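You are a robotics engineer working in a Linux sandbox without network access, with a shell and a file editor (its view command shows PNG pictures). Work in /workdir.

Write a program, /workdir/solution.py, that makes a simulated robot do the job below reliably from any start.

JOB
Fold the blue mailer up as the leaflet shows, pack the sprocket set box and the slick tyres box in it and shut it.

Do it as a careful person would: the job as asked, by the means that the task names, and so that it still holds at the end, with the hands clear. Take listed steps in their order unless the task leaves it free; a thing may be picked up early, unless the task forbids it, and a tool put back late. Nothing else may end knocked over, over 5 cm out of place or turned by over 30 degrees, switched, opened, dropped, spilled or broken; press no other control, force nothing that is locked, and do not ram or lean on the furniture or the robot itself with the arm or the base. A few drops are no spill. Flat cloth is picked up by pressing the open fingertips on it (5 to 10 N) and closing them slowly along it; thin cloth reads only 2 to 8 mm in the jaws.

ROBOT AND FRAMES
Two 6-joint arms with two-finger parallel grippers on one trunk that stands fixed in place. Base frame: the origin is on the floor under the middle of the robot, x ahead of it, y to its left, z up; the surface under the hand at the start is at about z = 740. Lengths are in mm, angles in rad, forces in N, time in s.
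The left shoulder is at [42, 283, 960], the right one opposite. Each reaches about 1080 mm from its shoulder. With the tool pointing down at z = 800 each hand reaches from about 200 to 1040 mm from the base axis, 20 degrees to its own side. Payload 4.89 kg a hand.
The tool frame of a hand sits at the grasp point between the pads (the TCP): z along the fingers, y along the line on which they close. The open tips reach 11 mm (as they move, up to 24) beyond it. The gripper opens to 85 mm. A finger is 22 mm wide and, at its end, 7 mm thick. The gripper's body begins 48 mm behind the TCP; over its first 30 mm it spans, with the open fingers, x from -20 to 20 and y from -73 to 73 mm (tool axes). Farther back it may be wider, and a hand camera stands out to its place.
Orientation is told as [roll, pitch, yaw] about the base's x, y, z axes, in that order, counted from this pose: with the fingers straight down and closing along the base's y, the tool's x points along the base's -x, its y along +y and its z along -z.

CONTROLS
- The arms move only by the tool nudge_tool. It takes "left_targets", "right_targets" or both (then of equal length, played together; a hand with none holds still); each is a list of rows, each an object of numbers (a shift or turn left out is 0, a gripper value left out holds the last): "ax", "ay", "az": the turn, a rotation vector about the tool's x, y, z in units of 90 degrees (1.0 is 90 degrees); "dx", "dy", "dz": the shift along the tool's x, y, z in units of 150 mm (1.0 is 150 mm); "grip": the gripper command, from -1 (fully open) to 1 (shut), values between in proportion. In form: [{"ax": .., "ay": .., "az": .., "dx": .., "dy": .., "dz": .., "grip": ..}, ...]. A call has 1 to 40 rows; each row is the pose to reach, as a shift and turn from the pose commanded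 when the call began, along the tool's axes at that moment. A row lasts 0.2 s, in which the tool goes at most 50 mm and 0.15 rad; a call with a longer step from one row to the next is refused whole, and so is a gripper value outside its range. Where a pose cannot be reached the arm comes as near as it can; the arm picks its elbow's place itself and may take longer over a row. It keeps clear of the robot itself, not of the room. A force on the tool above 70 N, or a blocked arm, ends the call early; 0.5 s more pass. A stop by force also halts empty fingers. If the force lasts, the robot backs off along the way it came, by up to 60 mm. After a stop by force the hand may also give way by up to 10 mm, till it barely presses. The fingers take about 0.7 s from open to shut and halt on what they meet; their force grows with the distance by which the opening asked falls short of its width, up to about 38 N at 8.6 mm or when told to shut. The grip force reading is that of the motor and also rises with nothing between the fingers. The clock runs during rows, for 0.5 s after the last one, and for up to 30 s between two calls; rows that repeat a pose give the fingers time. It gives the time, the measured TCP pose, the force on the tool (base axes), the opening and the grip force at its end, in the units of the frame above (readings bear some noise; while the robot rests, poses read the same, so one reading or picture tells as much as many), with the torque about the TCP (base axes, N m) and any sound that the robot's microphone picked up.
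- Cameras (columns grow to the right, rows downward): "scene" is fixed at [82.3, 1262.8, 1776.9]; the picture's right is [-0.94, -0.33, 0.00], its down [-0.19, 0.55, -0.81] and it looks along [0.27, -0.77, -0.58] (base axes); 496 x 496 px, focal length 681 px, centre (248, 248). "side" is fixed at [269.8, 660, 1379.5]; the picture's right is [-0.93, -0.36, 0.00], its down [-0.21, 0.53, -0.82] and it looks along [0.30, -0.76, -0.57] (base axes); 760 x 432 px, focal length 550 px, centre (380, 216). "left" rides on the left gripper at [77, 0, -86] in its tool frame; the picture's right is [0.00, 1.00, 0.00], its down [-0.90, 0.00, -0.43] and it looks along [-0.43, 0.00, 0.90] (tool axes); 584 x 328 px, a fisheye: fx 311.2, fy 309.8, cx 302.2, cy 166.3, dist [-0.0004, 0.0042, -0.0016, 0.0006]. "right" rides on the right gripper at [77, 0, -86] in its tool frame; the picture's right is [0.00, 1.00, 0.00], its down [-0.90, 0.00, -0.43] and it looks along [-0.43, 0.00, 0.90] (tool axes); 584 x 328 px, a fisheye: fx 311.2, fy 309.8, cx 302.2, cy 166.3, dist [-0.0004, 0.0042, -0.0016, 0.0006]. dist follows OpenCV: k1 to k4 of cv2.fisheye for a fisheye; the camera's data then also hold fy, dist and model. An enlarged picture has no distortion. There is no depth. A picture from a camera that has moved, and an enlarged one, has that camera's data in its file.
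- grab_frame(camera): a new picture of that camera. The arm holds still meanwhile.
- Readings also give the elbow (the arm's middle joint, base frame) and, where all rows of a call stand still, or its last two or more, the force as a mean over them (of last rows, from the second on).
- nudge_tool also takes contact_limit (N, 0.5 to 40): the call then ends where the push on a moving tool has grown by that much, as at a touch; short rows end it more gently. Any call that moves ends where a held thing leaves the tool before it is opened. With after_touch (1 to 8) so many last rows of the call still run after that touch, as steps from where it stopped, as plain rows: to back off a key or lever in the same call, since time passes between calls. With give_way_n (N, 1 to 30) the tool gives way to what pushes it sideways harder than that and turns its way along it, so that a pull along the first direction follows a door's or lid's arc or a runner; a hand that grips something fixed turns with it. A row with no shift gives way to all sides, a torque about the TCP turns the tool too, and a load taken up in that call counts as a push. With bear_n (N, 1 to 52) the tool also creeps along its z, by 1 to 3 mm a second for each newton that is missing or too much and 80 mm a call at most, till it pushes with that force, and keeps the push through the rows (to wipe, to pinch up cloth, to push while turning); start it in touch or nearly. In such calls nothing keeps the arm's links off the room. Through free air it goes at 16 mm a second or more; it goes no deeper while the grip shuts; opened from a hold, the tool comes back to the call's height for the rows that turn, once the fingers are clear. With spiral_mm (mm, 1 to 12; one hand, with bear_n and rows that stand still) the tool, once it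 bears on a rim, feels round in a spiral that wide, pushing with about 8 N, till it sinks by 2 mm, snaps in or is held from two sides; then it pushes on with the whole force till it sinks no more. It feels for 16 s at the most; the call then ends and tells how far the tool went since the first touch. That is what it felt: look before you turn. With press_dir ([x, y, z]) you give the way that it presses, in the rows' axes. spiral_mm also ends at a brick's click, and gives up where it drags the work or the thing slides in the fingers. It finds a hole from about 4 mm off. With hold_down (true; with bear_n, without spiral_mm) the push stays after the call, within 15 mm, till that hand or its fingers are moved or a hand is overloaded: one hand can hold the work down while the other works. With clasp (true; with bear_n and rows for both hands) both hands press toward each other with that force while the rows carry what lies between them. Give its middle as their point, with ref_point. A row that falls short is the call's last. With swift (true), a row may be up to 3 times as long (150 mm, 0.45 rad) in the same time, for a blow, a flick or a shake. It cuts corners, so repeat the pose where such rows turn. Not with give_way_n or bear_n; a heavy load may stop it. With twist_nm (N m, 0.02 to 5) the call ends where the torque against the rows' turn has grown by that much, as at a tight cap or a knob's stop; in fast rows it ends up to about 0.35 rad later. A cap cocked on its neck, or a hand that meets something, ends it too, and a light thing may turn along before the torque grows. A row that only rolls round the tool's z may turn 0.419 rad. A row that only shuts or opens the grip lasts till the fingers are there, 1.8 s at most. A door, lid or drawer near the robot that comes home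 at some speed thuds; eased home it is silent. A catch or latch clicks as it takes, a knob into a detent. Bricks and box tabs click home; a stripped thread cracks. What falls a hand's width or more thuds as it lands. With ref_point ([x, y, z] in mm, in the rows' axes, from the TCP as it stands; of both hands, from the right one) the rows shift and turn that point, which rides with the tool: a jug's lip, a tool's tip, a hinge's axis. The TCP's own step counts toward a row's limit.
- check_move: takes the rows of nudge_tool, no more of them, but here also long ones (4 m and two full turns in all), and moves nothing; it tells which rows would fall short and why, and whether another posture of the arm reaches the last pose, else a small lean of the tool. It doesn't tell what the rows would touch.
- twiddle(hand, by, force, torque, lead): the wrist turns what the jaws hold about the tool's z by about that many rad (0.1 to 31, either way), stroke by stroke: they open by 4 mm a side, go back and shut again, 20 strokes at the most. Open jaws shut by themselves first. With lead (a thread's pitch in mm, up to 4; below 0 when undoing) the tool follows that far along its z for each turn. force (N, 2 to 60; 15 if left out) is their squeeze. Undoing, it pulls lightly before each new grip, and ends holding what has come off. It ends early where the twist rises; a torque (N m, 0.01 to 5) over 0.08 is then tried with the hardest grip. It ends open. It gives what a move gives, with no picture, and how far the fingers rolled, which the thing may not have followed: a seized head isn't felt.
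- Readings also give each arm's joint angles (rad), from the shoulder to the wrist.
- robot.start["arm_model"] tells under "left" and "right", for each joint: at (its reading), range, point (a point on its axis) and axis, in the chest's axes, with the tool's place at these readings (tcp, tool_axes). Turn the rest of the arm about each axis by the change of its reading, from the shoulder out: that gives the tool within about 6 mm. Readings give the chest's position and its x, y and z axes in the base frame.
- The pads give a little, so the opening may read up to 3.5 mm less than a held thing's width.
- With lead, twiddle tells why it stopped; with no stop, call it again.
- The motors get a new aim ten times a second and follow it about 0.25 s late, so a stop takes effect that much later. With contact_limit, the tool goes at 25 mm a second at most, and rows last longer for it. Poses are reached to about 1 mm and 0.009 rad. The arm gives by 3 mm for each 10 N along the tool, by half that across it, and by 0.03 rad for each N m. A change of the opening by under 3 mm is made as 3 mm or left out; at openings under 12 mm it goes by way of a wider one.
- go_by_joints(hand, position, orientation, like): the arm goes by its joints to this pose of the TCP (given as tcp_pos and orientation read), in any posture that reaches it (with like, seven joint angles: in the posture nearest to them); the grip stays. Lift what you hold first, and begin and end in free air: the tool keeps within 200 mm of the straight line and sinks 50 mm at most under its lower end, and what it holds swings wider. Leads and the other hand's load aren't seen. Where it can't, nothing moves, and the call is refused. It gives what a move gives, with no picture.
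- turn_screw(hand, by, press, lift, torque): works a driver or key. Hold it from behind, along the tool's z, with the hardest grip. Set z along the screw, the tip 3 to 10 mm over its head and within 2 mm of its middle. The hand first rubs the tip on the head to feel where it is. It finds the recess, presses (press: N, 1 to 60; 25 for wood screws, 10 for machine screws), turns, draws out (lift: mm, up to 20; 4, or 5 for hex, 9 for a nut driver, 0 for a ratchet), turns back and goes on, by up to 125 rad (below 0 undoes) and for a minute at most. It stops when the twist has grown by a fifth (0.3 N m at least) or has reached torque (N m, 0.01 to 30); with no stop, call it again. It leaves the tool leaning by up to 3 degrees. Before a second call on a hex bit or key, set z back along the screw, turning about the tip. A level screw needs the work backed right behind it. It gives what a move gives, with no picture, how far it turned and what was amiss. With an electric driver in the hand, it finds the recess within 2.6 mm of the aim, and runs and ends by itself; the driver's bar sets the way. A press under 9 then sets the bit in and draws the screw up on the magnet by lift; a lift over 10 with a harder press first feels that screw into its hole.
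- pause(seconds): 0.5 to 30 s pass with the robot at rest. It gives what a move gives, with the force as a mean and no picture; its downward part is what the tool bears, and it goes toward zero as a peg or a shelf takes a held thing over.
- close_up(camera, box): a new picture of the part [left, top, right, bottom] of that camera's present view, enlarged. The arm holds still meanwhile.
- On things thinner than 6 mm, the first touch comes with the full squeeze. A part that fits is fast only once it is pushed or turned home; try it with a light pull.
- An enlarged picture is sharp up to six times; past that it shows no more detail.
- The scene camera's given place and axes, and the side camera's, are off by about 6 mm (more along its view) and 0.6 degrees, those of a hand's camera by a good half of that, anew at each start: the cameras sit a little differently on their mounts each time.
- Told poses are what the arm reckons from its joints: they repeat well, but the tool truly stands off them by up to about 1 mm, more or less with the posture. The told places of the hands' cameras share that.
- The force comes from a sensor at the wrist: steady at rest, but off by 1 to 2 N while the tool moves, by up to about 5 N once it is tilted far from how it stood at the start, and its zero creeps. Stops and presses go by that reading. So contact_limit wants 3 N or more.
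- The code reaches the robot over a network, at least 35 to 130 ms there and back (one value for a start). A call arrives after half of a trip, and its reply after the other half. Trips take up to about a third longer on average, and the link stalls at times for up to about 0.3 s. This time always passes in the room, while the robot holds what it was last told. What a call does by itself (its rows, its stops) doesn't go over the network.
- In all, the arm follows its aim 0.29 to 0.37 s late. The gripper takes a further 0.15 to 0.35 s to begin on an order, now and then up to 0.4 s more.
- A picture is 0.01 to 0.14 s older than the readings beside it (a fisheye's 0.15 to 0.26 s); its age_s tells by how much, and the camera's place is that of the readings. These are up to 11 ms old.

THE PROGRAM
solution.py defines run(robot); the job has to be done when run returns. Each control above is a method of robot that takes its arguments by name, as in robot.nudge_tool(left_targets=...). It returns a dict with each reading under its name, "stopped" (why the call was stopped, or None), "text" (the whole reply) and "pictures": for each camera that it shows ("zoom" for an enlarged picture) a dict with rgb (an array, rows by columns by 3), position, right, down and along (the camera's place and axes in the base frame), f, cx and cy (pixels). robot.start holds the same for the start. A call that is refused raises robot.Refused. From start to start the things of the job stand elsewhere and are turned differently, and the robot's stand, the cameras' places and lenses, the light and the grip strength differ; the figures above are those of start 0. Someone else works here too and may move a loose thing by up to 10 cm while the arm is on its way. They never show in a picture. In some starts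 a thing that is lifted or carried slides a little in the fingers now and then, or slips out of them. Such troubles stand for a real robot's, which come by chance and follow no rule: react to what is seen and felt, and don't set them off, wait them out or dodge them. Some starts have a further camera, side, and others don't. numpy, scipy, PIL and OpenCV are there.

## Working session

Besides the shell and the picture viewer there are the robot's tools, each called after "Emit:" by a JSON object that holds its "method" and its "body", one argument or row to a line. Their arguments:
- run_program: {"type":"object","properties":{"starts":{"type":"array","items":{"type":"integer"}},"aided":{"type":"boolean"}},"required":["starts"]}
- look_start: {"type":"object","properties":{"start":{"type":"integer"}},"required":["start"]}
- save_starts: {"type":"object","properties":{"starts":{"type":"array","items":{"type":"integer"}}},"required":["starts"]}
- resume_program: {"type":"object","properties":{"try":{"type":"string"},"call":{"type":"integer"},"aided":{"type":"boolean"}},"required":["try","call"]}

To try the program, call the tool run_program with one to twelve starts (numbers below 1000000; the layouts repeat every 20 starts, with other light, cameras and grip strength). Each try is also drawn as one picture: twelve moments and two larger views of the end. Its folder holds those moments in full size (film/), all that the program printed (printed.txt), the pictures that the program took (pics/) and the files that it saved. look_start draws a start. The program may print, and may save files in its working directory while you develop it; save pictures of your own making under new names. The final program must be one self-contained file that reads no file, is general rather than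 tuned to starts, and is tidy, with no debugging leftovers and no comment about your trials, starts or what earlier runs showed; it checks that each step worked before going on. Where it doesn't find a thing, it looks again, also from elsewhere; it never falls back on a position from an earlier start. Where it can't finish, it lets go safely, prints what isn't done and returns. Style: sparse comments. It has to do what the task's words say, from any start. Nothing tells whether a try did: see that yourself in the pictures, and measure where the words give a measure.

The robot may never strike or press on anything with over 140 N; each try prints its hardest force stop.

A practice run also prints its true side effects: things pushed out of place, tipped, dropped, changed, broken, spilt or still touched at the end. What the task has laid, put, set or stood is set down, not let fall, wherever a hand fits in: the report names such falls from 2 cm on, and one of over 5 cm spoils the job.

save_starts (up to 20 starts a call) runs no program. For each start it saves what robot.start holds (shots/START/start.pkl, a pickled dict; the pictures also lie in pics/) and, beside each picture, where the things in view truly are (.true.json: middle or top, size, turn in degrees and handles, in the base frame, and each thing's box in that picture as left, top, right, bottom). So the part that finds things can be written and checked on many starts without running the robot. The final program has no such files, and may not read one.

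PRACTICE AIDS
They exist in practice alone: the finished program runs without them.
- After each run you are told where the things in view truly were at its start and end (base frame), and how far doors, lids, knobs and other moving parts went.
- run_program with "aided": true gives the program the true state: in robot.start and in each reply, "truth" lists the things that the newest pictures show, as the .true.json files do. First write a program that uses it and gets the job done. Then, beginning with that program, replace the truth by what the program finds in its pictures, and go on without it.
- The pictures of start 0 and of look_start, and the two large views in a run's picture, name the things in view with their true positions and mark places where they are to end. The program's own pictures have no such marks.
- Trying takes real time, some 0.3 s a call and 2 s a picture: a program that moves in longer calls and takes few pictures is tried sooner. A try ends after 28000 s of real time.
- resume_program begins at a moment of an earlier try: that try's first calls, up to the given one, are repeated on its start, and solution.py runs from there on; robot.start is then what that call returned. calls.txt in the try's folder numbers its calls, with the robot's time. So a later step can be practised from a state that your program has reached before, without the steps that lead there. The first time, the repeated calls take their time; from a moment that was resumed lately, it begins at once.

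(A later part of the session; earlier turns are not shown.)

View /workdir/tmp/sheet.png

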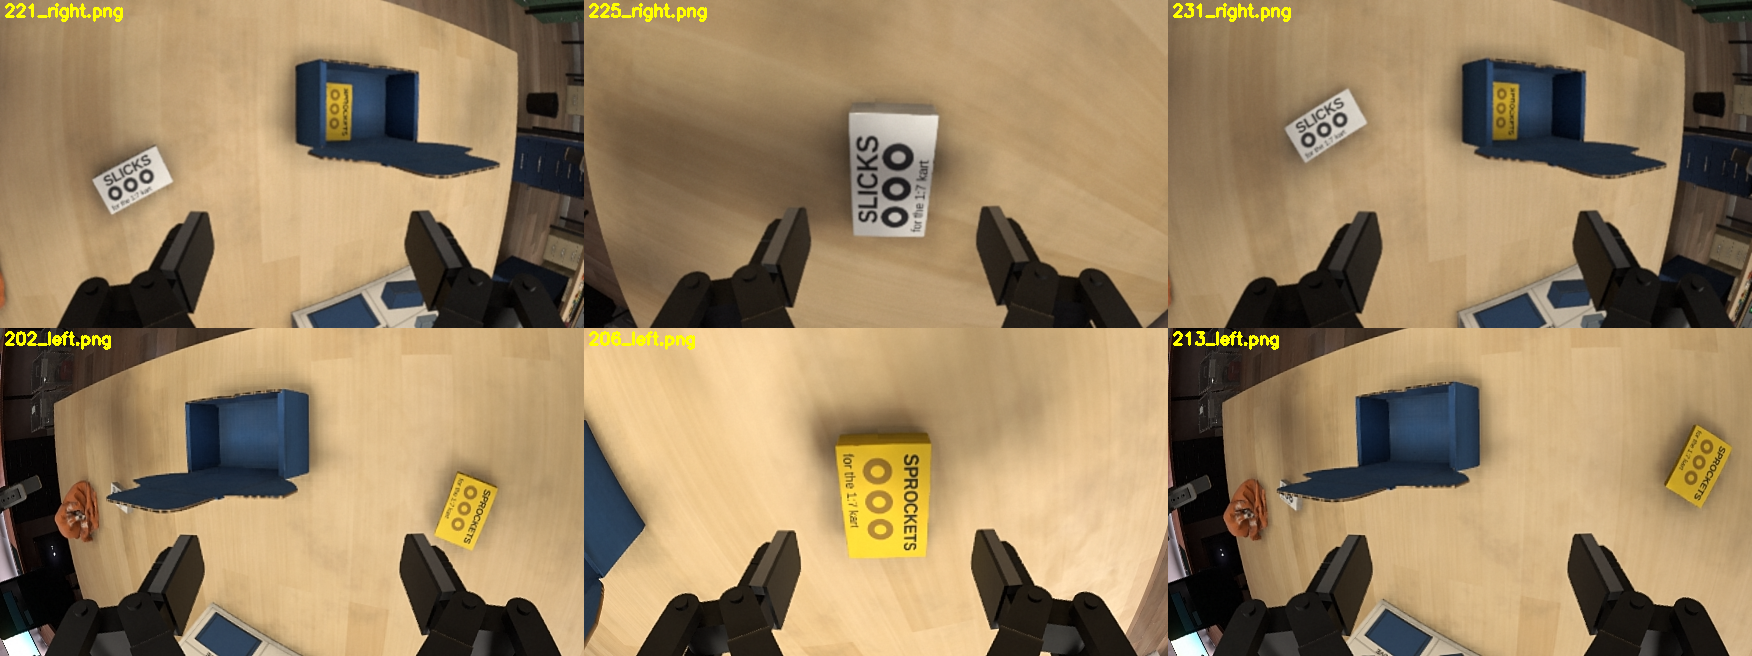

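Emit:
{"method": "run_program", "body": {
  "starts": [51016,51137,51258,51379,51401,51522,51643,51765,51885,51911,52034,52157]
}}

```text
start 51016: the program ran to its end; ended at 566 s after 251 calls; force stops 0; side effects: none; picture: runs/045_start51016/film.png
truly, at the start (base frame, mm): blue mailer middle [510.0, -154.0, 741.0], turned -76.0 degrees; sprocket set box middle [642.0, 159.0, 749.0], turned -155.0 degrees; blue mailer inside top [514.0, -153.0, 743.0], turned -76.0 degrees; slick tyres box middle [620.0, -434.0, 749.0], turned 158.0 degrees; blue mailer right inner wall middle [553.0, -333.0, 741.0], turned to -0.0 degrees (shut 90.0, open 0.0); blue mailer right wall top middle [545.0, -300.0, 741.0], turned to -0.0 degrees (shut 90.0, open 0.0); blue mailer left inner wall middle [467.0, 25.0, 741.0], turned to -0.0 degrees (shut 90.0, open 0.0); blue mailer left back ear middle [565.0, -35.0, 741.0], turned to 0.0 degrees (shut 90.0, open 0.0); blue mailer left wall top middle [475.0, -8.0, 741.0], turned to -0.0 degrees (shut 90.0, open 0.0); blue mailer left lid wing middle [648.0, -23.0, 741.0], turned to 0.0 degrees (shut 90.0, open 0.0); blue mailer left outer wall middle [483.0, -42.0, 741.0], turned to -0.0 degrees (shut 90.0, open 0.0); blue mailer right outer wall middle [537.0, -266.0, 741.0], turned to -0.0 degrees (shut 90.0, open 0.0); blue mailer right front ear middle [455.0, -273.0, 741.0], turned to -0.0 degrees (shut 90.0, open 0.0); blue mailer right back ear middle [613.0, -235.0, 741.0], turned to 0.0 degrees (shut 90.0, open 0.0); blue mailer left front ear middle [407.0, -73.0, 741.0], turned to -0.0 degrees (shut 90.0, open 0.0); blue mailer back wall middle [591.0, -135.0, 741.0], turned to -0.0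 degrees (shut 90.0, open 0.0)
truly, at the end (base frame, mm): blue mailer middle [506.0, -127.0, 741.0], turned -88.0 degrees; sprocket set box middle [517.0, -163.0, 752.0], turned -178.0 degrees; blue mailer inside top [510.0, -127.0, 743.0], turned -88.0 degrees; blue mailer left wall top middle [503.0, -47.0, 804.0], turned to 92.7 degrees (shut 90.0, open 0.0); blue mailer right wall top middle [508.0, -207.0, 804.0], turned to 94.1 degrees (shut 90.0, open 0.0); blue mailer left back ear middle [531.0, -46.0, 771.0], turned to 89.5 degrees (shut 90.0, open 0.0); blue mailer left outer wall middle [503.0, -44.0, 773.0], turned to 89.6 degrees (shut 90.0, open 0.0); blue mailer right back ear middle [536.0, -206.0, 771.0], turned to 89.7 degrees (shut 90.0, open 0.0); blue mailer right outer wall middle [508.0, -211.0, 773.0], turned to 89.6 degrees (shut 90.0, open 0.0); blue mailer left lid wing middle [505.0, -57.0, 779.0], turned to 93.6 degrees (shut 90.0, open 0.0); blue mailer right lid wing middle [509.0, -198.0, 779.0], turned to 93.3 degrees (shut 90.0, open 0.0); blue mailer left inner wall middle [503.0, -51.0, 774.0], turned to 86.6 degrees (shut 90.0, open 0.0); blue mailer right inner wall middle [508.0, -204.0, 773.0], turned to 85.3 degrees (shut 90.0, open 0.0); blue mailer left front ear middle [474.0, -48.0, 772.0], turned to 89.4 degrees (shut 90.0, open 0.0); blue mailer lid middle [506.0, -127.0, 802.0], turned to 91.4 degrees (shut 90.0, open 0.0); blue mailer back wall middle [557.0, -126.0, 773.0], turned to 91.2 degrees (shut 90.0, open 0.0)
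truly, parts that move: blue mailer right inner wall turns from 90 (shut) to 0 (open) degrees: -0 at the start, -0 to 108.5 on the way, 85.3 at the end; blue mailer right wall top turns from 90 (shut) to 0 (open) degrees: -0 at the start, -1.5 to 98 on the way, 94.1 at the end; blue mailer left inner wall turns from 90 (shut) to 0 (open) degrees: -0 at the start, -0 to 109.8 on the way, 86.6 at the end; blue mailer left back ear turns from 90 (shut) to 0 (open) degrees: 0 at the start, -20 to 151.8 on the way, 89.5 at the end; blue mailer left wall top turns from 90 (shut) to 0 (open) degrees: -0 at the start, -0 to 98.3 on the way, 92.7 at the end; blue mailer left lid wing turns from 90 (shut) to 0 (open) degrees: 0 at the start, -0.5 to 161 on the way, 93.6 at the end; blue mailer left outer wall turns from 90 (shut) to 0 (open) degrees: -0 at the start, -0 to 90.4 on the way, 89.6 at the end; blue mailer right outer wall turns from 90 (shut) to 0 (open) degrees: -0 at the start, -0.1 to 90.4 on the way, 89.6 at the end
The mailer is folded, packed and shut.

start 51137: the program ran to its end; ended at 614 s after 284 calls; force stops 0; side effects: none; picture: runs/045_start51137/film.png
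truly, at the start (base frame, mm): blue mailer middle [445.0, -4.0, 741.0], turned 29.0 degrees; sprocket set box middle [534.0, 258.0, 749.0], turned 166.0 degrees; blue mailer inside top [443.0, -1.0, 743.0], turned 29.0 degrees; slick tyres box middle [531.0, -262.0, 749.0], turned 33.0 degrees; mailer leaflet middle [835.0, 94.0, 873.0], turned -78.0 degrees; blue mailer right inner wall middle [606.0, 84.0, 741.0], turned to -0.0 degrees (shut 90.0, open 0.0); blue mailer right wall top middle [577.0, 68.0, 741.0], turned to -0.0 degrees (shut 90.0, open 0.0); blue mailer right back ear middle [496.0, 117.0, 741.0], turned to 0.0 degrees (shut 90.0, open 0.0); blue mailer right lid wing middle [450.0, 186.0, 741.0], turned to 0.0 degrees (shut 90.0, open 0.0); blue mailer right outer wall middle [546.0, 51.0, 741.0], turned to -0.0 degrees (shut 90.0, open 0.0); blue mailer right front ear middle [574.0, -26.0, 741.0], turned to -0.0 degrees (shut 90.0, open 0.0); blue mailer back wall middle [405.0, 69.0, 741.0], turned to -0.0 degrees (shut 90.0, open 0.0); blue mailer lid middle [366.0, 140.0, 741.0], turned to -0.0 degrees (shut 90.0, open 0.0); blue mailer front wall middle [485.0, -77.0, 741.0], turned to 0.0 degrees (shut 90.0, open 0.0); blue mailer tuck flap middle [329.0, 208.0, 741.0], turned to -0.0 degrees (shut 90.0, open 0.0); blue mailer left front ear middle [394.0, -125.0, 741.0], turned to -0.0 degrees (shut 90.0, open 0.0)
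truly, at the end (base frame, mm): blue mailer middle [447.0, -62.0, 741.0], turned -87.0 degrees; sprocket set box middle [459.0, -96.0, 752.0], turned -177.0 degrees; blue mailer inside top [451.0, -62.0, 743.0], turned -87.0 degrees; slick tyres box middle [452.0, -27.0, 752.0], turned 4.0 degrees; blue mailer right wall top middle [451.0, -142.0, 804.0], turned to 93.8 degrees (shut 90.0, open 0.0); blue mailer left wall top middle [442.0, 18.0, 804.0], turned to 94.0 degrees (shut 90.0, open 0.0); blue mailer right outer wall middle [451.0, -146.0, 773.0], turned to 89.6 degrees (shut 90.0, open 0.0); blue mailer left back ear middle [471.0, 19.0, 771.0], turned to 89.5 degrees (shut 90.0, open 0.0); blue mailer right back ear middle [479.0, -141.0, 771.0], turned to 89.5 degrees (shut 90.0, open 0.0); blue mailer right lid wing middle [452.0, -132.0, 779.0], turned to 93.8 degrees (shut 90.0, open 0.0); blue mailer left outer wall middle [442.0, 21.0, 773.0], turned to 89.6 degrees (shut 90.0, open 0.0); blue mailer left lid wing middle [444.0, 9.0, 779.0], turned to 92.4 degrees (shut 90.0, open 0.0); blue mailer right inner wall middle [451.0, -138.0, 773.0], turned to 85.5 degrees (shut 90.0, open 0.0); blue mailer left inner wall middle [443.0, 14.0, 773.0], turned to 85.4 degrees (shut 90.0, open 0.0); blue mailer right front ear middle [422.0, -144.0, 772.0], turned to 89.4 degrees (shut 90.0, open 0.0); blue mailer left front ear middle [413.0, 16.0, 772.0], turned to 89.4 degrees (shut 90.0, open 0.0)
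truly, parts that move: blue mailer right inner wall turns from 90 (shut) to 0 (open) degrees: -0 at the start, -0 to 109.3 on the way, 85.5 at the end; blue mailer right wall top turns from 90 (shut) to 0 (open) degrees: -0 at the start, -1.3 to 96.1 on the way, 93.8 at the end; blue mailer right back ear turns from 90 (shut) to 0 (open) degrees: 0 at the start, -19.1 to 163 on the way, 89.5 at the end; blue mailer right lid wing turns from 90 (shut) to 0 (open) degrees: 0 at the start, 0 to 161.4 on the way, 93.8 at the end; blue mailer right outer wall turns from 90 (shut) to 0 (open) degrees: -0 at the start, -0.3 to 90.5 on the way, 89.6 at the end; blue mailer right front ear turns from 90 (shut) to 0 (open) degrees: -0 at the start, -49.2 to 158.9 on the way, 89.4 at the end; blue mailer back wall turns from 90 (shut) to 0 (open) degrees: -0 at the start, -0 to 144.9 on the way, 89.4 at the end; blue mailer lid turns from 90 (shut) to 0 (open) degrees: -0 at the start, -4.9 to 91.5 on the way, 91.4 at the end
Packing the sprocket set box: stopped in row 7 (left hand): the held thing left the tool; the commanded pose is now the measured one
The mailer is folded, packed and shut.

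start 51258: the program ran to its end; ended at 534 s after 251 calls; force stops 0; side effects: none; picture: runs/045_start51258/film.png
truly, at the start (base frame, mm): blue mailer middle [580.0, -79.0, 741.0], turned -115.0 degrees; sprocket set box middle [688.0, 229.0, 749.0], turned -171.0 degrees; blue mailer inside top [584.0, -81.0, 743.0], turned -115.0 degrees; slick tyres box middle [638.0, -399.0, 749.0], turned -169.0 degrees; blue mailer right lid wing middle [690.0, -234.0, 741.0], turned to 0.0 degrees (shut 90.0, open 0.0); blue mailer left front ear middle [549.0, 48.0, 741.0], turned to -0.0 degrees (shut 90.0, open 0.0); blue mailer right back ear middle [611.0, -206.0, 741.0], turned to 0.0 degrees (shut 90.0, open 0.0); blue mailer right inner wall middle [503.0, -246.0, 741.0], turned to -0.0 degrees (shut 90.0, open 0.0); blue mailer left wall top middle [643.0, 57.0, 741.0], turned to -0.0 degrees (shut 90.0, open 0.0); blue mailer left inner wall middle [657.0, 88.0, 741.0], turned to -0.0 degrees (shut 90.0, open 0.0); blue mailer left outer wall middle [628.0, 25.0, 741.0], turned to -0.0 degrees (shut 90.0, open 0.0); orange club t-shirt middle [765.0, -684.0, 773.0], its own corners (two of the hem, then the upper outer ends) [[699.0, -687.0, 741.0], [756.0, -689.0, 741.0], [793.0, -783.0, 741.0], [708.0, -606.0, 746.0]], the middle of its top edge [847.0, -690.0, 742.0], 20% lying open; blue mailer right wall top middle [517.0, -215.0, 741.0], turned to -0.0 degrees (shut 90.0, open 0.0); blue mailer front wall middle [505.0, -45.0, 741.0], turned to 0.0 degrees (shut 90.0, open 0.0); blue mailer right outer wall middle [532.0, -184.0, 741.0], turned to -0.0 degrees (shut 90.0, open 0.0); blue mailer left back ear middle [697.0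, -20.0, 741.0], turned to 0.0 degrees (shut 90.0, open 0.0)
truly, at the end (base frame, mm): blue mailer middle [568.0, -54.0, 741.0], turned -89.0 degrees; sprocket set box middle [579.0, -88.0, 752.0], turned -179.0 degrees; blue mailer inside top [572.0, -54.0, 743.0], turned -89.0 degrees; slick tyres box middle [575.0, -18.0, 752.0], turned -180.0 degrees; blue mailer right wall top middle [569.0, -134.0, 804.0], turned to 93.6 degrees (shut 90.0, open 0.0); blue mailer left wall top middle [567.0, 26.0, 804.0], turned to 94.0 degrees (shut 90.0, open 0.0); blue mailer right back ear middle [598.0, -133.0, 771.0], turned to 89.5 degrees (shut 90.0, open 0.0); blue mailer left back ear middle [595.0, 27.0, 771.0], turned to 89.5 degrees (shut 90.0, open 0.0); blue mailer right outer wall middle [569.0, -137.0, 773.0], turned to 89.6 degrees (shut 90.0, open 0.0); blue mailer left outer wall middle [567.0, 30.0, 773.0], turned to 89.6 degrees (shut 90.0, open 0.0); blue mailer right lid wing middle [571.0, -124.0, 779.0], turned to 93.6 degrees (shut 90.0, open 0.0); blue mailer left lid wing middle [569.0, 17.0, 779.0], turned to 93.8 degrees (shut 90.0, open 0.0); blue mailer right inner wall middle [569.0, -130.0, 773.0], turned to 85.7 degrees (shut 90.0, open 0.0); blue mailer left inner wall middle [567.0, 23.0, 773.0], turned to 85.4 degrees (shut 90.0, open 0.0); blue mailer right front ear middle [540.0, -134.0, 772.0], turned to 89.4 degrees (shut 90.0, open 0.0); blue mailer left front ear middle [538.0, 26.0, 772.0], turned to 89.6 degrees (shut 90.0, open 0.0)
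truly, parts that move: blue mailer right lid wing turns from 90 (shut) to 0 (open) degrees: 0 at the start, -0.5 to 161.8 on the way, 93.6 at the end; blue mailer left front ear turns from 90 (shut) to 0 (open) degrees: -0 at the start, -35.6 to 158.6 on the way, 89.6 at the end; blue mailer right back ear turns from 90 (shut) to 0 (open) degrees: 0 at the start, -17.2 to 152.5 on the way, 89.5 at the end; blue mailer right inner wall turns from 90 (shut) to 0 (open) degrees: -0 at the start, -0 to 110.5 on the way, 85.7 at the end; blue mailer left wall top turns from 90 (shut) to 0 (open) degrees: -0 at the start, -1.4 to 97.8 on the way, 94 at the end; blue mailer left inner wall turns from 90 (shut) to 0 (open) degrees: -0 at the start, -0 to 109.6 on the way, 85.4 at the end; blue mailer left outer wall turns from 90 (shut) to 0 (open) degrees: -0 at the start, -0.1 to 90.5 on the way, 89.6 at the end; blue mailer right wall top turns from 90 (shut) to 0 (open) degrees: -0 at the start, -0 to 98.5 on the way, 93.6 at the end
The mailer is folded, packed and shut.

start 51379: the program ran to its end; ended at 549 s after 250 calls; force stops 0; side effects: none; picture: runs/045_start51379/film.png
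truly, at the start (base frame, mm): blue mailer middle [593.0, -15.0, 741.0], turned -77.0 degrees; sprocket set box middle [591.0, 337.0, 749.0], turned 44.0 degrees; blue mailer inside top [597.0, -14.0, 743.0], turned -77.0 degrees; slick tyres box middle [663.0, -271.0, 749.0], turned 165.0 degrees; blue mailer left inner wall middle [552.0, 164.0, 741.0], turned to -0.0 degrees (shut 90.0, open 0.0); blue mailer left wall top middle [560.0, 131.0, 741.0], turned to -0.0 degrees (shut 90.0, open 0.0); blue mailer left outer wall middle [568.0, 97.0, 741.0], turned to -0.0 degrees (shut 90.0, open 0.0); blue mailer right inner wall middle [634.0, -194.0, 741.0], turned to -0.0 degrees (shut 90.0, open 0.0); blue mailer right wall top middle [626.0, -161.0, 741.0], turned to -0.0 degrees (shut 90.0, open 0.0); blue mailer left front ear middle [491.0, 67.0, 741.0], turned to -0.0 degrees (shut 90.0, open 0.0); blue mailer right outer wall middle [618.0, -127.0, 741.0], turned to -0.0 degrees (shut 90.0, open 0.0); blue mailer right front ear middle [536.0, -133.0, 741.0], turned to -0.0 degrees (shut 90.0, open 0.0); blue mailer left back ear middle [650.0, 103.0, 741.0], turned to 0.0 degrees (shut 90.0, open 0.0); blue mailer right back ear middle [695.0, -97.0, 741.0], turned to 0.0 degrees (shut 90.0, open 0.0); blue mailer left lid wing middle [732.0, 114.0, 741.0], turned to 0.0 degrees (shut 90.0, open 0.0); blue mailer front wall middle [512.0, -33.0, 741.0], turned to 0.0 degrees (shut 90.0, open 0.0)
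truly, at the end (base frame, mm): blue mailer middle [538.0, 4.0, 741.0], turned -89.0 degrees; sprocket set box middle [549.0, -31.0, 752.0], turned 1.0 degrees; blue mailer inside top [542.0, 4.0, 743.0], turned -89.0 degrees; slick tyres box middle [545.0, 39.0, 752.0], turned -179.0 degrees; blue mailer right wall top middle [539.0, -76.0, 804.0], turned to 94.0 degrees (shut 90.0, open 0.0); blue mailer left wall top middle [537.0, 84.0, 804.0], turned to 93.3 degrees (shut 90.0, open 0.0); blue mailer left back ear middle [565.0, 84.0, 771.0], turned to 89.5 degrees (shut 90.0, open 0.0); blue mailer right back ear middle [567.0, -76.0, 771.0], turned to 89.8 degrees (shut 90.0, open 0.0); blue mailer right outer wall middle [539.0, -79.0, 773.0], turned to 89.6 degrees (shut 90.0, open 0.0); blue mailer left outer wall middle [537.0, 88.0, 773.0], turned to 89.6 degrees (shut 90.0, open 0.0); blue mailer right lid wing middle [540.0, -67.0, 779.0], turned to 93.2 degrees (shut 90.0, open 0.0); blue mailer left lid wing middle [539.0, 75.0, 779.0], turned to 92.5 degrees (shut 90.0, open 0.0); blue mailer right inner wall middle [539.0, -72.0, 773.0], turned to 85.4 degrees (shut 90.0, open 0.0); blue mailer left inner wall middle [537.0, 80.0, 773.0], turned to 86.0 degrees (shut 90.0, open 0.0); blue mailer right front ear middle [510.0, -76.0, 772.0], turned to 89.7 degrees (shut 90.0, open 0.0); blue mailer left front ear middle [508.0, 84.0, 772.0], turned to 89.4 degrees (shut 90.0, open 0.0)
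truly, parts that move: blue mailer left inner wall turns from 90 (shut) to 0 (open) degrees: -0 at the start, -0 to 108.8 on the way, 86 at the end; blue mailer left wall top turns from 90 (shut) to 0 (open) degrees: -0 at the start, -0 to 98.5 on the way, 93.3 at the end; blue mailer left outer wall turns from 90 (shut) to 0 (open) degrees: -0 at the start, -0 to 90.4 on the way, 89.6 at the end; blue mailer right inner wall turns from 90 (shut) to 0 (open) degrees: -0 at the start, -0 to 108.3 on the way, 85.4 at the end; blue mailer right wall top turns from 90 (shut) to 0 (open) degrees: -0 at the start, -1.4 to 97.6 on the way, 94 at the end; blue mailer left front ear turns from 90 (shut) to 0 (open) degrees: -0 at the start, -35.1 to 158.2 on the way, 89.4 at the end; blue mailer right outer wall turns from 90 (shut) to 0 (open) degrees: -0 at the start, -0 to 90.5 on the way, 89.6 at the end; blue mailer right front ear turns from 90 (shut) to 0 (open) degrees: -0 at the start, -35.1 to 159.3 on the way, 89.7 at the end
The mailer is folded, packed and shut.

start 51401: the program ran to its end; ended at 551 s after 247 calls; force stops 0; side effects: none; picture: runs/045_start51401/film.png
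truly, at the start (base frame, mm): blue mailer middle [550.0, -61.0, 741.0], turned -54.0 degrees; sprocket set box middle [548.0, 304.0, 749.0], turned 30.0 degrees; blue mailer inside top [553.0, -58.0, 743.0], turned -54.0 degrees; slick tyres box middle [570.0, -358.0, 749.0], turned -126.0 degrees; blue mailer right front ear middle [545.0, -192.0, 741.0], turned to -0.0 degrees (shut 90.0, open 0.0); blue mailer right inner wall middle [658.0, -209.0, 741.0], turned to -0.0 degrees (shut 90.0, open 0.0); blue mailer right wall top middle [638.0, -182.0, 741.0], turned to -0.0 degrees (shut 90.0, open 0.0); blue mailer right outer wall middle [618.0, -154.0, 741.0], turned to -0.0 degrees (shut 90.0, open 0.0); blue mailer left back ear middle [555.0, 70.0, 741.0], turned to 0.0 degrees (shut 90.0, open 0.0); blue mailer left lid wing middle [627.0, 113.0, 741.0], turned to 0.0 degrees (shut 90.0, open 0.0); blue mailer left inner wall middle [442.0, 88.0, 741.0], turned to -0.0 degrees (shut 90.0, open 0.0); blue mailer left wall top middle [462.0, 60.0, 741.0], turned to -0.0 degrees (shut 90.0, open 0.0); blue mailer front wall middle [483.0, -109.0, 741.0], turned to 0.0 degrees (shut 90.0, open 0.0); blue mailer left outer wall middle [482.0, 32.0, 741.0], turned to -0.0 degrees (shut 90.0, open 0.0); blue mailer right back ear middle [676.0, -95.0, 741.0], turned to 0.0 degrees (shut 90.0, open 0.0); blue mailer lid middle [683.0, 36.0, 741.0], turned to -0.0 degrees (shut 90.0, open 0.0)
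truly, at the end (base frame, mm): blue mailer middle [508.0, -50.0, 741.0], turned -91.0 degrees; sprocket set box middle [518.0, -87.0, 752.0], turned 0.0 degrees; blue mailer inside top [512.0, -50.0, 743.0], turned -91.0 degrees; slick tyres box middle [516.0, -17.0, 752.0], turned 179.0 degrees; blue mailer left wall top middle [509.0, 30.0, 804.0], turned to 93.8 degrees (shut 90.0, open 0.0); blue mailer right wall top middle [507.0, -131.0, 804.0], turned to 93.9 degrees (shut 90.0, open 0.0); blue mailer left back ear middle [537.0, 29.0, 771.0], turned to 89.5 degrees (shut 90.0, open 0.0); blue mailer left outer wall middle [509.0, 33.0, 773.0], turned to 89.6 degrees (shut 90.0, open 0.0); blue mailer left lid wing middle [510.0, 19.0, 779.0], turned to 95.2 degrees (shut 90.0, open 0.0); blue mailer right outer wall middle [507.0, -134.0, 773.0], turned to 89.6 degrees (shut 90.0, open 0.0); blue mailer right lid wing middle [508.0, -121.0, 779.0], turned to 93.1 degrees (shut 90.0, open 0.0); blue mailer left inner wall middle [509.0, 26.0, 773.0], turned to 85.5 degrees (shut 90.0, open 0.0); blue mailer right inner wall middle [507.0, -127.0, 773.0], turned to 85.4 degrees (shut 90.0, open 0.0); blue mailer left front ear middle [479.0, 30.0, 772.0], turned to 89.4 degrees (shut 90.0, open 0.0); blue mailer lid middle [508.0, -50.0, 802.0], turned to 91.5 degrees (shut 90.0, open 0.0); blue mailer back wall middle [558.0, -51.0, 773.0], turned to 91.1 degrees (shut 90.0, open 0.0)
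truly, parts that move: blue mailer right front ear turns from 90 (shut) to 0 (open) degrees: -0 at the start, -42 to 157.6 on the way, 89.6 at the end; blue mailer right inner wall turns from 90 (shut) to 0 (open) degrees: -0 at the start, -0 to 109.8 on the way, 85.4 at the end; blue mailer right wall top turns from 90 (shut) to 0 (open) degrees: -0 at the start, -1.6 to 97.9 on the way, 93.9 at the end; blue mailer right outer wall turns from 90 (shut) to 0 (open) degrees: -0 at the start, -0.2 to 90.4 on the way, 89.6 at the end; blue mailer left back ear turns from 90 (shut) to 0 (open) degrees: 0 at the start, -22.8 to 151.3 on the way, 89.5 at the end; blue mailer left lid wing turns from 90 (shut) to 0 (open) degrees: 0 at the start, -0.3 to 163.9 on the way, 95.2 at the end; blue mailer left inner wall turns from 90 (shut) to 0 (open) degrees: -0 at the start, -0 to 109.7 on the way, 85.5 at the end; blue mailer left wall top turns from 90 (shut) to 0 (open) degrees: -0 at the start, -0 to 98.5 on the way, 93.8 at the end
The mailer is folded, packed and shut.

start 51522: the program ran to its end; ended at 555 s after 264 calls; force stops 0; side effects: none; picture: runs/045_start51522/film.png
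truly, at the start (base frame, mm): blue mailer middle [433.0, -8.0, 741.0], turned -147.0 degrees; sprocket set box middle [471.0, 252.0, 749.0], turned 11.0 degrees; blue mailer inside top [435.0, -11.0, 743.0], turned -147.0 degrees; slick tyres box middle [507.0, -419.0, 749.0], turned 58.0 degrees; blue mailer tuck flap middle [563.0, -212.0, 741.0], turned to -0.0 degrees (shut 90.0, open 0.0); blue mailer lid middle [521.0, -147.0, 741.0], turned to -0.0 degrees (shut 90.0, open 0.0); blue mailer right lid wing middle [441.0, -198.0, 741.0], turned to 0.0 degrees (shut 90.0, open 0.0); blue mailer left lid wing middle [601.0, -96.0, 741.0], turned to 0.0 degrees (shut 90.0, open 0.0); blue mailer back wall middle [478.0, -78.0, 741.0], turned to -0.0 degrees (shut 90.0, open 0.0); blue mailer right back ear middle [390.0, -132.0, 741.0], turned to 0.0 degrees (shut 90.0, open 0.0); blue mailer left back ear middle [563.0, -22.0, 741.0], turned to 0.0 degrees (shut 90.0, open 0.0); blue mailer left inner wall middle [588.0, 91.0, 741.0], turned to -0.0 degrees (shut 90.0, open 0.0); blue mailer left front ear middle [475.0, 116.0, 741.0], turned to -0.0 degrees (shut 90.0, open 0.0); blue mailer left wall top middle [559.0, 73.0, 741.0], turned to -0.0 degrees (shut 90.0, open 0.0); blue mailer right outer wall middle [336.0, -70.0, 741.0], turned to -0.0 degrees (shut 90.0, open 0.0); blue mailer left outer wall middle [530.0, 54.0, 741.0], turned to -0.0 degrees (shut 90.0, open 0.0)
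truly, at the end (base frame, mm): blue mailer middle [413.0, -24.0, 741.0], turned -93.0 degrees; sprocket set box middle [421.0, -60.0, 752.0], turned -2.0 degrees; blue mailer inside top [417.0, -25.0, 743.0], turned -93.0 degrees; slick tyres box middle [422.0, 10.0, 752.0], turned -2.0 degrees; blue mailer left wall top middle [418.0, 56.0, 804.0], turned to 93.7 degrees (shut 90.0, open 0.0); blue mailer right wall top middle [409.0, -105.0, 804.0], turned to 93.7 degrees (shut 90.0, open 0.0); blue mailer right back ear middle [437.0, -106.0, 771.0], turned to 89.5 degrees (shut 90.0, open 0.0); blue mailer left outer wall middle [418.0, 59.0, 773.0], turned to 89.6 degrees (shut 90.0, open 0.0); blue mailer right outer wall middle [408.0, -108.0, 773.0], turned to 89.6 degrees (shut 90.0, open 0.0); blue mailer left back ear middle [446.0, 54.0, 771.0], turned to 89.5 degrees (shut 90.0, open 0.0); blue mailer right lid wing middle [411.0, -95.0, 779.0], turned to 93.0 degrees (shut 90.0, open 0.0); blue mailer left lid wing middle [419.0, 46.0, 779.0], turned to 93.8 degrees (shut 90.0, open 0.0); blue mailer left inner wall middle [417.0, 52.0, 773.0], turned to 85.6 degrees (shut 90.0, open 0.0); blue mailer right inner wall middle [409.0, -101.0, 773.0], turned to 85.6 degrees (shut 90.0, open 0.0); blue mailer left front ear middle [388.0, 57.0, 772.0], turned to 89.4 degrees (shut 90.0, open 0.0); blue mailer right front ear middle [379.0, -103.0, 772.0], turned to 89.4 degrees (shut 90.0, open 0.0)
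truly, parts that move: blue mailer tuck flap turns from 90 (shut) to 0 (open) degrees: -0 at the start, -0 to 120.9 on the way, 88.2 at the end; blue mailer lid turns from 90 (shut) to 0 (open) degrees: -0 at the start, -5.1 to 91.5 on the way, 91.4 at the end; blue mailer right lid wing turns from 90 (shut) to 0 (open) degrees: 0 at the start, -0.6 to 160.5 on the way, 93 at the end; blue mailer left lid wing turns from 90 (shut) to 0 (open) degrees: 0 at the start, 0 to 161.1 on the way, 93.8 at the end; blue mailer back wall turns from 90 (shut) to 0 (open) degrees: -0 at the start, -0 to 145.4 on the way, 89.4 at the end; blue mailer right back ear turns from 90 (shut) to 0 (open) degrees: 0 at the start, -20.3 to 154.4 on the way, 89.5 at the end; blue mailer left back ear turns from 90 (shut) to 0 (open) degrees: 0 at the start, -20.3 to 162 on the way, 89.5 at the end; blue mailer left inner wall turns from 90 (shut) to 0 (open) degrees: -0 at the start, -0 to 109.3 on the way, 85.6 at the end
Packing the slick tyres box: stopped in row 9 (right hand): the held thing left the tool; the commanded pose is now the measured one
The mailer is folded, packed and shut.

start 51643: the program ran to its end; ended at 536 s after 256 calls; force stops 0; side effects: none; picture: runs/045_start51643/film.png
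truly, at the start (base frame, mm): blue mailer middle [460.0, 57.0, 741.0], turned -100.0 degrees; sprocket set box middle [528.0, 359.0, 749.0], turned 138.0 degrees; blue mailer inside top [464.0, 56.0, 743.0], turned -100.0 degrees; slick tyres box middle [587.0, -302.0, 749.0], turned -169.0 degrees; blue mailer left inner wall middle [491.0, 238.0, 741.0], turned to -0.0 degrees (shut 90.0, open 0.0); blue mailer right back ear middle [523.0, -58.0, 741.0], turned to 0.0 degrees (shut 90.0, open 0.0); blue mailer right inner wall middle [429.0, -124.0, 741.0], turned to -0.0 degrees (shut 90.0, open 0.0); blue mailer left wall top middle [485.0, 205.0, 741.0], turned to -0.0 degrees (shut 90.0, open 0.0); blue mailer left back ear middle [558.0, 144.0, 741.0], turned to 0.0 degrees (shut 90.0, open 0.0); blue mailer right wall top middle [435.0, -91.0, 741.0], turned to -0.0 degrees (shut 90.0, open 0.0); blue mailer right lid wing middle [606.0, -64.0, 741.0], turned to 0.0 degrees (shut 90.0, open 0.0); blue mailer left outer wall middle [479.0, 170.0, 741.0], turned to -0.0 degrees (shut 90.0, open 0.0); blue mailer right outer wall middle [441.0, -57.0, 741.0], turned to -0.0 degrees (shut 90.0, open 0.0); blue mailer left lid wing middle [638.0, 123.0, 741.0], turned to 0.0 degrees (shut 90.0, open 0.0); blue mailer left front ear middle [397.0, 172.0, 741.0], turned to -0.0 degrees (shut 90.0, open 0.0); blue mailer back wall middle [542.0, 43.0, 741.0], turned to -0.0 degrees (shut 90.0, open 0.0)
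truly, at the end (base frame, mm): blue mailer middle [463.0, 2.0, 741.0], turned -89.0 degrees; sprocket set box middle [474.0, -34.0, 752.0], turned -179.0 degrees; blue mailer inside top [467.0, 2.0, 743.0], turned -89.0 degrees; slick tyres box middle [470.0, 36.0, 752.0], turned -179.0 degrees; blue mailer right wall top middle [464.0, -78.0, 804.0], turned to 93.5 degrees (shut 90.0, open 0.0); blue mailer left wall top middle [462.0, 82.0, 804.0], turned to 93.9 degrees (shut 90.0, open 0.0); blue mailer left back ear middle [490.0, 82.0, 771.0], turned to 89.8 degrees (shut 90.0, open 0.0); blue mailer right back ear middle [492.0, -78.0, 771.0], turned to 89.5 degrees (shut 90.0, open 0.0); blue mailer right outer wall middle [464.0, -82.0, 773.0], turned to 89.6 degrees (shut 90.0, open 0.0); blue mailer left outer wall middle [462.0, 85.0, 773.0], turned to 89.6 degrees (shut 90.0, open 0.0); blue mailer right lid wing middle [465.0, -69.0, 779.0], turned to 93.0 degrees (shut 90.0, open 0.0); blue mailer left lid wing middle [464.0, 72.0, 779.0], turned to 93.9 degrees (shut 90.0, open 0.0); blue mailer right inner wall middle [464.0, -75.0, 773.0], turned to 85.9 degrees (shut 90.0, open 0.0); blue mailer left inner wall middle [462.0, 78.0, 773.0], turned to 85.4 degrees (shut 90.0, open 0.0); blue mailer right front ear middle [435.0, -79.0, 772.0], turned to 89.5 degrees (shut 90.0, open 0.0); blue mailer left front ear middle [433.0, 82.0, 772.0], turned to 89.5 degrees (shut 90.0, open 0.0)
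truly, parts that move: blue mailer left inner wall turns from 90 (shut) to 0 (open) degrees: -0 at the start, -0 to 109.6 on the way, 85.4 at the end; blue mailer right back ear turns from 90 (shut) to 0 (open) degrees: 0 at the start, -19.5 to 151.3 on the way, 89.5 at the end; blue mailer right inner wall turns from 90 (shut) to 0 (open) degrees: -0 at the start, -0 to 110 on the way, 85.9 at the end; blue mailer left wall top turns from 90 (shut) to 0 (open) degrees: -0 at the start, -1.2 to 97.8 on the way, 93.9 at the end; blue mailer left back ear turns from 90 (shut) to 0 (open) degrees: 0 at the start, -19.5 to 162.6 on the way, 89.8 at the end; blue mailer right wall top turns from 90 (shut) to 0 (open) degrees: -0 at the start, -0 to 98.6 on the way, 93.5 at the end; blue mailer right lid wing turns from 90 (shut) to 0 (open) degrees: 0 at the start, -0.4 to 160.2 on the way, 93 at the end; blue mailer left outer wall turns from 90 (shut) to 0 (open) degrees: -0 at the start, -0 to 90.4 on the way, 89.6 at the end
The mailer is folded, packed and shut.

start 51765: the program ran to its end; ended at 524 s after 250 calls; force stops 0; side effects: none; picture: runs/045_start51765/film.png
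truly, at the start (base frame, mm): blue mailer middle [534.0, 90.0, 741.0], turned -112.0 degrees; sprocket set box middle [636.0, 382.0, 749.0], turned -43.0 degrees; blue mailer inside top [538.0, 89.0, 743.0], turned -112.0 degrees; slick tyres box middle [626.0, -325.0, 749.0], turned 13.0 degrees; blue mailer right lid wing middle [650.0, -60.0, 741.0], turned to 0.0 degrees (shut 90.0, open 0.0); blue mailer right back ear middle [571.0, -36.0, 741.0], turned to 0.0 degrees (shut 90.0, open 0.0); blue mailer right inner wall middle [465.0, -80.0, 741.0], turned to -0.0 degrees (shut 90.0, open 0.0); blue mailer right wall top middle [478.0, -49.0, 741.0], turned to -0.0 degrees (shut 90.0, open 0.0); blue mailer left inner wall middle [603.0, 260.0, 741.0], turned to -0.0 degrees (shut 90.0, open 0.0); blue mailer right outer wall middle [491.0, -16.0, 741.0], turned to -0.0 degrees (shut 90.0, open 0.0); blue mailer left wall top middle [591.0, 229.0, 741.0], turned to -0.0 degrees (shut 90.0, open 0.0); blue mailer left outer wall middle [577.0, 197.0, 741.0], turned to -0.0 degrees (shut 90.0, open 0.0); blue mailer lid middle [686.0, 28.0, 741.0], turned to -0.0 degrees (shut 90.0, open 0.0); blue mailer left front ear middle [497.0, 216.0, 741.0], turned to -0.0 degrees (shut 90.0, open 0.0); blue mailer back wall middle [611.0, 59.0, 741.0], turned to -0.0 degrees (shut 90.0, open 0.0); blue mailer tuck flap middle [758.0, -1.0, 741.0], turned to -0.0 degrees (shut 90.0, open 0.0)
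truly, at the end (base frame, mm): blue mailer middle [528.0, 3.0, 741.0], turned -91.0 degrees; sprocket set box middle [538.0, -29.0, 752.0], turned -2.0 degrees; blue mailer inside top [532.0, 3.0, 743.0], turned -91.0 degrees; slick tyres box middle [533.0, 39.0, 752.0], turned 1.0 degrees; blue mailer right wall top middle [527.0, -77.0, 804.0], turned to 93.1 degrees (shut 90.0, open 0.0); blue mailer left wall top middle [530.0, 83.0, 804.0], turned to 93.9 degrees (shut 90.0, open 0.0); blue mailer right back ear middle [555.0, -78.0, 771.0], turned to 89.5 degrees (shut 90.0, open 0.0); blue mailer right outer wall middle [527.0, -81.0, 773.0], turned to 89.6 degrees (shut 90.0, open 0.0); blue mailer left back ear middle [558.0, 82.0, 771.0], turned to 89.5 degrees (shut 90.0, open 0.0); blue mailer left outer wall middle [530.0, 86.0, 773.0], turned to 89.6 degrees (shut 90.0, open 0.0); blue mailer right lid wing middle [528.0, -68.0, 779.0], turned to 93.4 degrees (shut 90.0, open 0.0); blue mailer left lid wing middle [531.0, 74.0, 779.0], turned to 92.4 degrees (shut 90.0, open 0.0); blue mailer right inner wall middle [527.0, -74.0, 773.0], turned to 86.2 degrees (shut 90.0, open 0.0); blue mailer left inner wall middle [530.0, 79.0, 773.0], turned to 85.5 degrees (shut 90.0, open 0.0); blue mailer right front ear middle [498.0, -77.0, 772.0], turned to 89.4 degrees (shut 90.0, open 0.0); blue mailer left front ear middle [500.0, 83.0, 772.0], turned to 89.7 degrees (shut 90.0, open 0.0)
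truly, parts that move: blue mailer right lid wing turns from 90 (shut) to 0 (open) degrees: 0 at the start, -0.3 to 161.2 on the way, 93.4 at the end; blue mailer right back ear turns from 90 (shut) to 0 (open) degrees: 0 at the start, -16.7 to 153.8 on the way, 89.5 at the end; blue mailer right inner wall turns from 90 (shut) to 0 (open) degrees: -0 at the start, -0 to 106.9 on the way, 86.2 at the end; blue mailer right wall top turns from 90 (shut) to 0 (open) degrees: -0 at the start, -0 to 98.4 on the way, 93.1 at the end; blue mailer left inner wall turns from 90 (shut) to 0 (open) degrees: -0 at the start, -0 to 109.9 on the way, 85.5 at the end; blue mailer right outer wall turns from 90 (shut) to 0 (open) degrees: -0 at the start, -0 to 90.4 on the way, 89.6 at the end; blue mailer left wall top turns from 90 (shut) to 0 (open) degrees: -0 at the start, -1.3 to 96.6 on the way, 93.9 at the end; blue mailer left outer wall turns from 90 (shut) to 0 (open) degrees: -0 at the start, -0 to 90.4 on the way, 89.6 at the end
The mailer is folded, packed and shut.

start 51885: the program ran to its end; ended at 545 s after 251 calls; force stops 0; side effects: none; picture: runs/045_start51885/film.png
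truly, at the start (base frame, mm): blue mailer middle [534.0, 90.0, 741.0], turned -112.0 degrees; sprocket set box middle [636.0, 382.0, 749.0], turned -43.0 degrees; blue mailer inside top [538.0, 89.0, 743.0], turned -112.0 degrees; slick tyres box middle [626.0, -325.0, 749.0], turned 13.0 degrees; blue mailer right back ear middle [571.0, -36.0, 741.0], turned to 0.0 degrees (shut 90.0, open 0.0); blue mailer right inner wall middle [465.0, -80.0, 741.0], turned to -0.0 degrees (shut 90.0, open 0.0); blue mailer right wall top middle [478.0, -49.0, 741.0], turned to -0.0 degrees (shut 90.0, open 0.0); blue mailer right outer wall middle [491.0, -16.0, 741.0], turned to -0.0 degrees (shut 90.0, open 0.0); blue mailer right lid wing middle [650.0, -60.0, 741.0], turned to 0.0 degrees (shut 90.0, open 0.0); blue mailer back wall middle [611.0, 59.0, 741.0], turned to -0.0 degrees (shut 90.0, open 0.0); blue mailer right front ear middle [420.0, 26.0, 741.0], turned to -0.0 degrees (shut 90.0, open 0.0); blue mailer lid middle [686.0, 28.0, 741.0], turned to -0.0 degrees (shut 90.0, open 0.0); blue mailer tuck flap middle [758.0, -1.0, 741.0], turned to -0.0 degrees (shut 90.0, open 0.0); blue mailer front wall middle [457.0, 121.0, 741.0], turned to 0.0 degrees (shut 90.0, open 0.0); blue mailer left back ear middle [648.0, 154.0, 741.0], turned to 0.0 degrees (shut 90.0, open 0.0); blue mailer left lid wing middle [722.0, 116.0, 741.0], turned to 0.0 degrees (shut 90.0, open 0.0)
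truly, at the end (base frame, mm): blue mailer middle [525.0, 0.0, 741.0], turned -89.0 degrees; sprocket set box middle [536.0, -36.0, 752.0], turned 1.0 degrees; blue mailer inside top [529.0, 0.0, 743.0], turned -89.0 degrees; slick tyres box middle [531.0, 36.0, 752.0], turned 1.0 degrees; blue mailer right wall top middle [526.0, -81.0, 804.0], turned to 94.0 degrees (shut 90.0, open 0.0); blue mailer left wall top middle [524.0, 80.0, 804.0], turned to 93.9 degrees (shut 90.0, open 0.0); blue mailer right back ear middle [554.0, -80.0, 771.0], turned to 89.5 degrees (shut 90.0, open 0.0); blue mailer right outer wall middle [526.0, -84.0, 773.0], turned to 89.6 degrees (shut 90.0, open 0.0); blue mailer left back ear middle [552.0, 80.0, 771.0], turned to 89.8 degrees (shut 90.0, open 0.0); blue mailer right lid wing middle [527.0, -71.0, 779.0], turned to 93.9 degrees (shut 90.0, open 0.0); blue mailer left outer wall middle [524.0, 83.0, 773.0], turned to 89.6 degrees (shut 90.0, open 0.0); blue mailer left lid wing middle [526.0, 71.0, 779.0], turned to 92.2 degrees (shut 90.0, open 0.0); blue mailer right inner wall middle [526.0, -77.0, 773.0], turned to 85.4 degrees (shut 90.0, open 0.0); blue mailer left inner wall middle [524.0, 76.0, 773.0], turned to 85.4 degrees (shut 90.0, open 0.0); blue mailer right front ear middle [496.0, -81.0, 772.0], turned to 89.4 degrees (shut 90.0, open 0.0); blue mailer left front ear middle [495.0, 79.0, 772.0], turned to 89.6 degrees (shut 90.0, open 0.0)
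truly, parts that move: blue mailer right back ear turns from 90 (shut) to 0 (open) degrees: 0 at the start, -18.7 to 151.2 on the way, 89.5 at the end; blue mailer right inner wall turns from 90 (shut) to 0 (open) degrees: -0 at the start, -0 to 108.4 on the way, 85.4 at the end; blue mailer right wall top turns from 90 (shut) to 0 (open) degrees: -0 at the start, -0 to 98.4 on the way, 94 at the end; blue mailer right outer wall turns from 90 (shut) to 0 (open) degrees: -0 at the start, -0 to 90.4 on the way, 89.6 at the end; blue mailer right lid wing turns from 90 (shut) to 0 (open) degrees: 0 at the start, 0 to 161.5 on the way, 93.9 at the end; blue mailer back wall turns from 90 (shut) to 0 (open) degrees: -0 at the start, -0 to 144.8 on the way, 89.4 at the end; blue mailer right front ear turns from 90 (shut) to 0 (open) degrees: -0 at the start, -39 to 157.5 on the way, 89.4 at the end; blue mailer lid turns from 90 (shut) to 0 (open) degrees: -0 at the start, -5.3 to 91.5 on the way, 91.4 at the end
The mailer is folded, packed and shut.

start 51911: the program ran to its end; ended at 544 s after 250 calls; force stops 0; side effects: none; picture: runs/045_start51911/film.png
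truly, at the start (base frame, mm): blue mailer middle [461.0, 38.0, 741.0], turned 175.0 degrees; sprocket set box middle [449.0, 312.0, 749.0], turned -26.0 degrees; blue mailer inside top [461.0, 34.0, 743.0], turned 175.0 degrees; slick tyres box middle [523.0, -304.0, 749.0], turned 178.0 degrees; blue mailer left lid wing middle [540.0, -135.0, 741.0], turned to 0.0 degrees (shut 90.0, open 0.0); mailer leaflet middle [840.0, -20.0, 873.0], turned -90.0 degrees; blue mailer left back ear middle [555.0, -53.0, 741.0], turned to 0.0 degrees (shut 90.0, open 0.0); blue mailer left front ear middle [571.0, 109.0, 741.0], turned to -0.0 degrees (shut 90.0, open 0.0); blue mailer front wall middle [469.0, 120.0, 741.0], turned to 0.0 degrees (shut 90.0, open 0.0); blue mailer left inner wall middle [644.0, 20.0, 741.0], turned to -0.0 degrees (shut 90.0, open 0.0); blue mailer left wall top middle [610.0, 24.0, 741.0], turned to -0.0 degrees (shut 90.0, open 0.0); blue mailer tuck flap middle [438.0, -203.0, 741.0], turned to -0.0 degrees (shut 90.0, open 0.0); blue mailer lid middle [445.0, -126.0, 741.0], turned to -0.0 degrees (shut 90.0, open 0.0); blue mailer left outer wall middle [576.0, 27.0, 741.0], turned to -0.0 degrees (shut 90.0, open 0.0); blue mailer right front ear middle [367.0, 129.0, 741.0], turned to -0.0 degrees (shut 90.0, open 0.0); blue mailer back wall middle [453.0, -45.0, 741.0], turned to -0.0 degrees (shut 90.0, open 0.0)
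truly, at the end (base frame, mm): blue mailer middle [421.0, -31.0, 741.0], turned -93.0 degrees; sprocket set box middle [430.0, -66.0, 752.0], turned -2.0 degrees; blue mailer inside top [425.0, -31.0, 743.0], turned -93.0 degrees; slick tyres box middle [430.0, 4.0, 752.0], turned 178.0 degrees; blue mailer left wall top middle [425.0, 49.0, 804.0], turned to 93.5 degrees (shut 90.0, open 0.0); blue mailer right wall top middle [418.0, -111.0, 804.0], turned to 93.7 degrees (shut 90.0, open 0.0); blue mailer left outer wall middle [425.0, 52.0, 773.0], turned to 89.6 degrees (shut 90.0, open 0.0); blue mailer left back ear middle [453.0, 48.0, 771.0], turned to 89.5 degrees (shut 90.0, open 0.0); blue mailer right outer wall middle [417.0, -114.0, 773.0], turned to 89.6 degrees (shut 90.0, open 0.0); blue mailer left lid wing middle [426.0, 39.0, 779.0], turned to 93.7 degrees (shut 90.0, open 0.0); blue mailer right lid wing middle [420.0, -101.0, 779.0], turned to 95.5 degrees (shut 90.0, open 0.0); blue mailer left inner wall middle [425.0, 45.0, 773.0], turned to 85.8 degrees (shut 90.0, open 0.0); blue mailer right inner wall middle [418.0, -107.0, 773.0], turned to 85.6 degrees (shut 90.0, open 0.0); blue mailer left front ear middle [396.0, 50.0, 772.0], turned to 89.6 degrees (shut 90.0, open 0.0); blue mailer right front ear middle [388.0, -110.0, 772.0], turned to 89.4 degrees (shut 90.0, open 0.0); blue mailer lid middle [422.0, -31.0, 802.0], turned to 91.4 degrees (shut 90.0, open 0.0)
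truly, parts that move: blue mailer left lid wing turns from 90 (shut) to 0 (open) degrees: 0 at the start, 0 to 161.7 on the way, 93.7 at the end; blue mailer left back ear turns from 90 (shut) to 0 (open) degrees: 0 at the start, -15.8 to 159.1 on the way, 89.5 at the end; blue mailer left front ear turns from 90 (shut) to 0 (open) degrees: -0 at the start, -49.7 to 157.4 on the way, 89.6 at the end; blue mailer front wall turns from 90 (shut) to 0 (open) degrees: 0 at the start, 0 to 152.5 on the way, 89.2 at the end; blue mailer left inner wall turns from 90 (shut) to 0 (open) degrees: -0 at the start, -0 to 109.5 on the way, 85.8 at the end; blue mailer left wall top turns from 90 (shut) to 0 (open) degrees: -0 at the start, -1.6 to 97.8 on the way, 93.5 at the end; blue mailer tuck flap turns from 90 (shut) to 0 (open) degrees: -0 at the start, -0 to 123 on the way, 88.2 at the end; blue mailer lid turns from 90 (shut) to 0 (open) degrees: -0 at the start, -4.8 to 91.5 on the way, 91.4 at the end
The mailer is folded, packed and shut.

start 52034: the program ran to its end; ended at 565 s after 261 calls; force stops 0; side effects: none; picture: runs/045_start52034/film.png
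truly, at the start (base frame, mm): blue mailer middle [660.0, -9.0, 741.0], turned -126.0 degrees; sprocket set box middle [658.0, 381.0, 749.0], turned 101.0 degrees; blue mailer inside top [663.0, -11.0, 743.0], turned -126.0 degrees; slick tyres box middle [697.0, -295.0, 749.0], turned 74.0 degrees; blue mailer left front ear middle [654.0, 122.0, 741.0], turned to -0.0 degrees (shut 90.0, open 0.0); blue mailer front wall middle [593.0, 39.0, 741.0], turned to 0.0 degrees (shut 90.0, open 0.0); blue mailer right lid wing middle [737.0, -182.0, 741.0], turned to 0.0 degrees (shut 90.0, open 0.0); blue mailer right inner wall middle [552.0, -158.0, 741.0], turned to -0.0 degrees (shut 90.0, open 0.0); blue mailer right back ear middle [666.0, -140.0, 741.0], turned to 0.0 degrees (shut 90.0, open 0.0); blue mailer right wall top middle [572.0, -130.0, 741.0], turned to -0.0 degrees (shut 90.0, open 0.0); blue mailer right outer wall middle [593.0, -102.0, 741.0], turned to -0.0 degrees (shut 90.0, open 0.0); blue mailer left outer wall middle [728.0, 84.0, 741.0], turned to -0.0 degrees (shut 90.0, open 0.0); blue mailer left wall top middle [748.0, 112.0, 741.0], turned to -0.0 degrees (shut 90.0, open 0.0); blue mailer left inner wall middle [768.0, 140.0, 741.0], turned to -0.0 degrees (shut 90.0, open 0.0); blue mailer right front ear middle [534.0, -44.0, 741.0], turned to -0.0 degrees (shut 90.0, open 0.0); blue mailer lid middle [793.0, -106.0, 741.0], turned to -0.0 degrees (shut 90.0, open 0.0)
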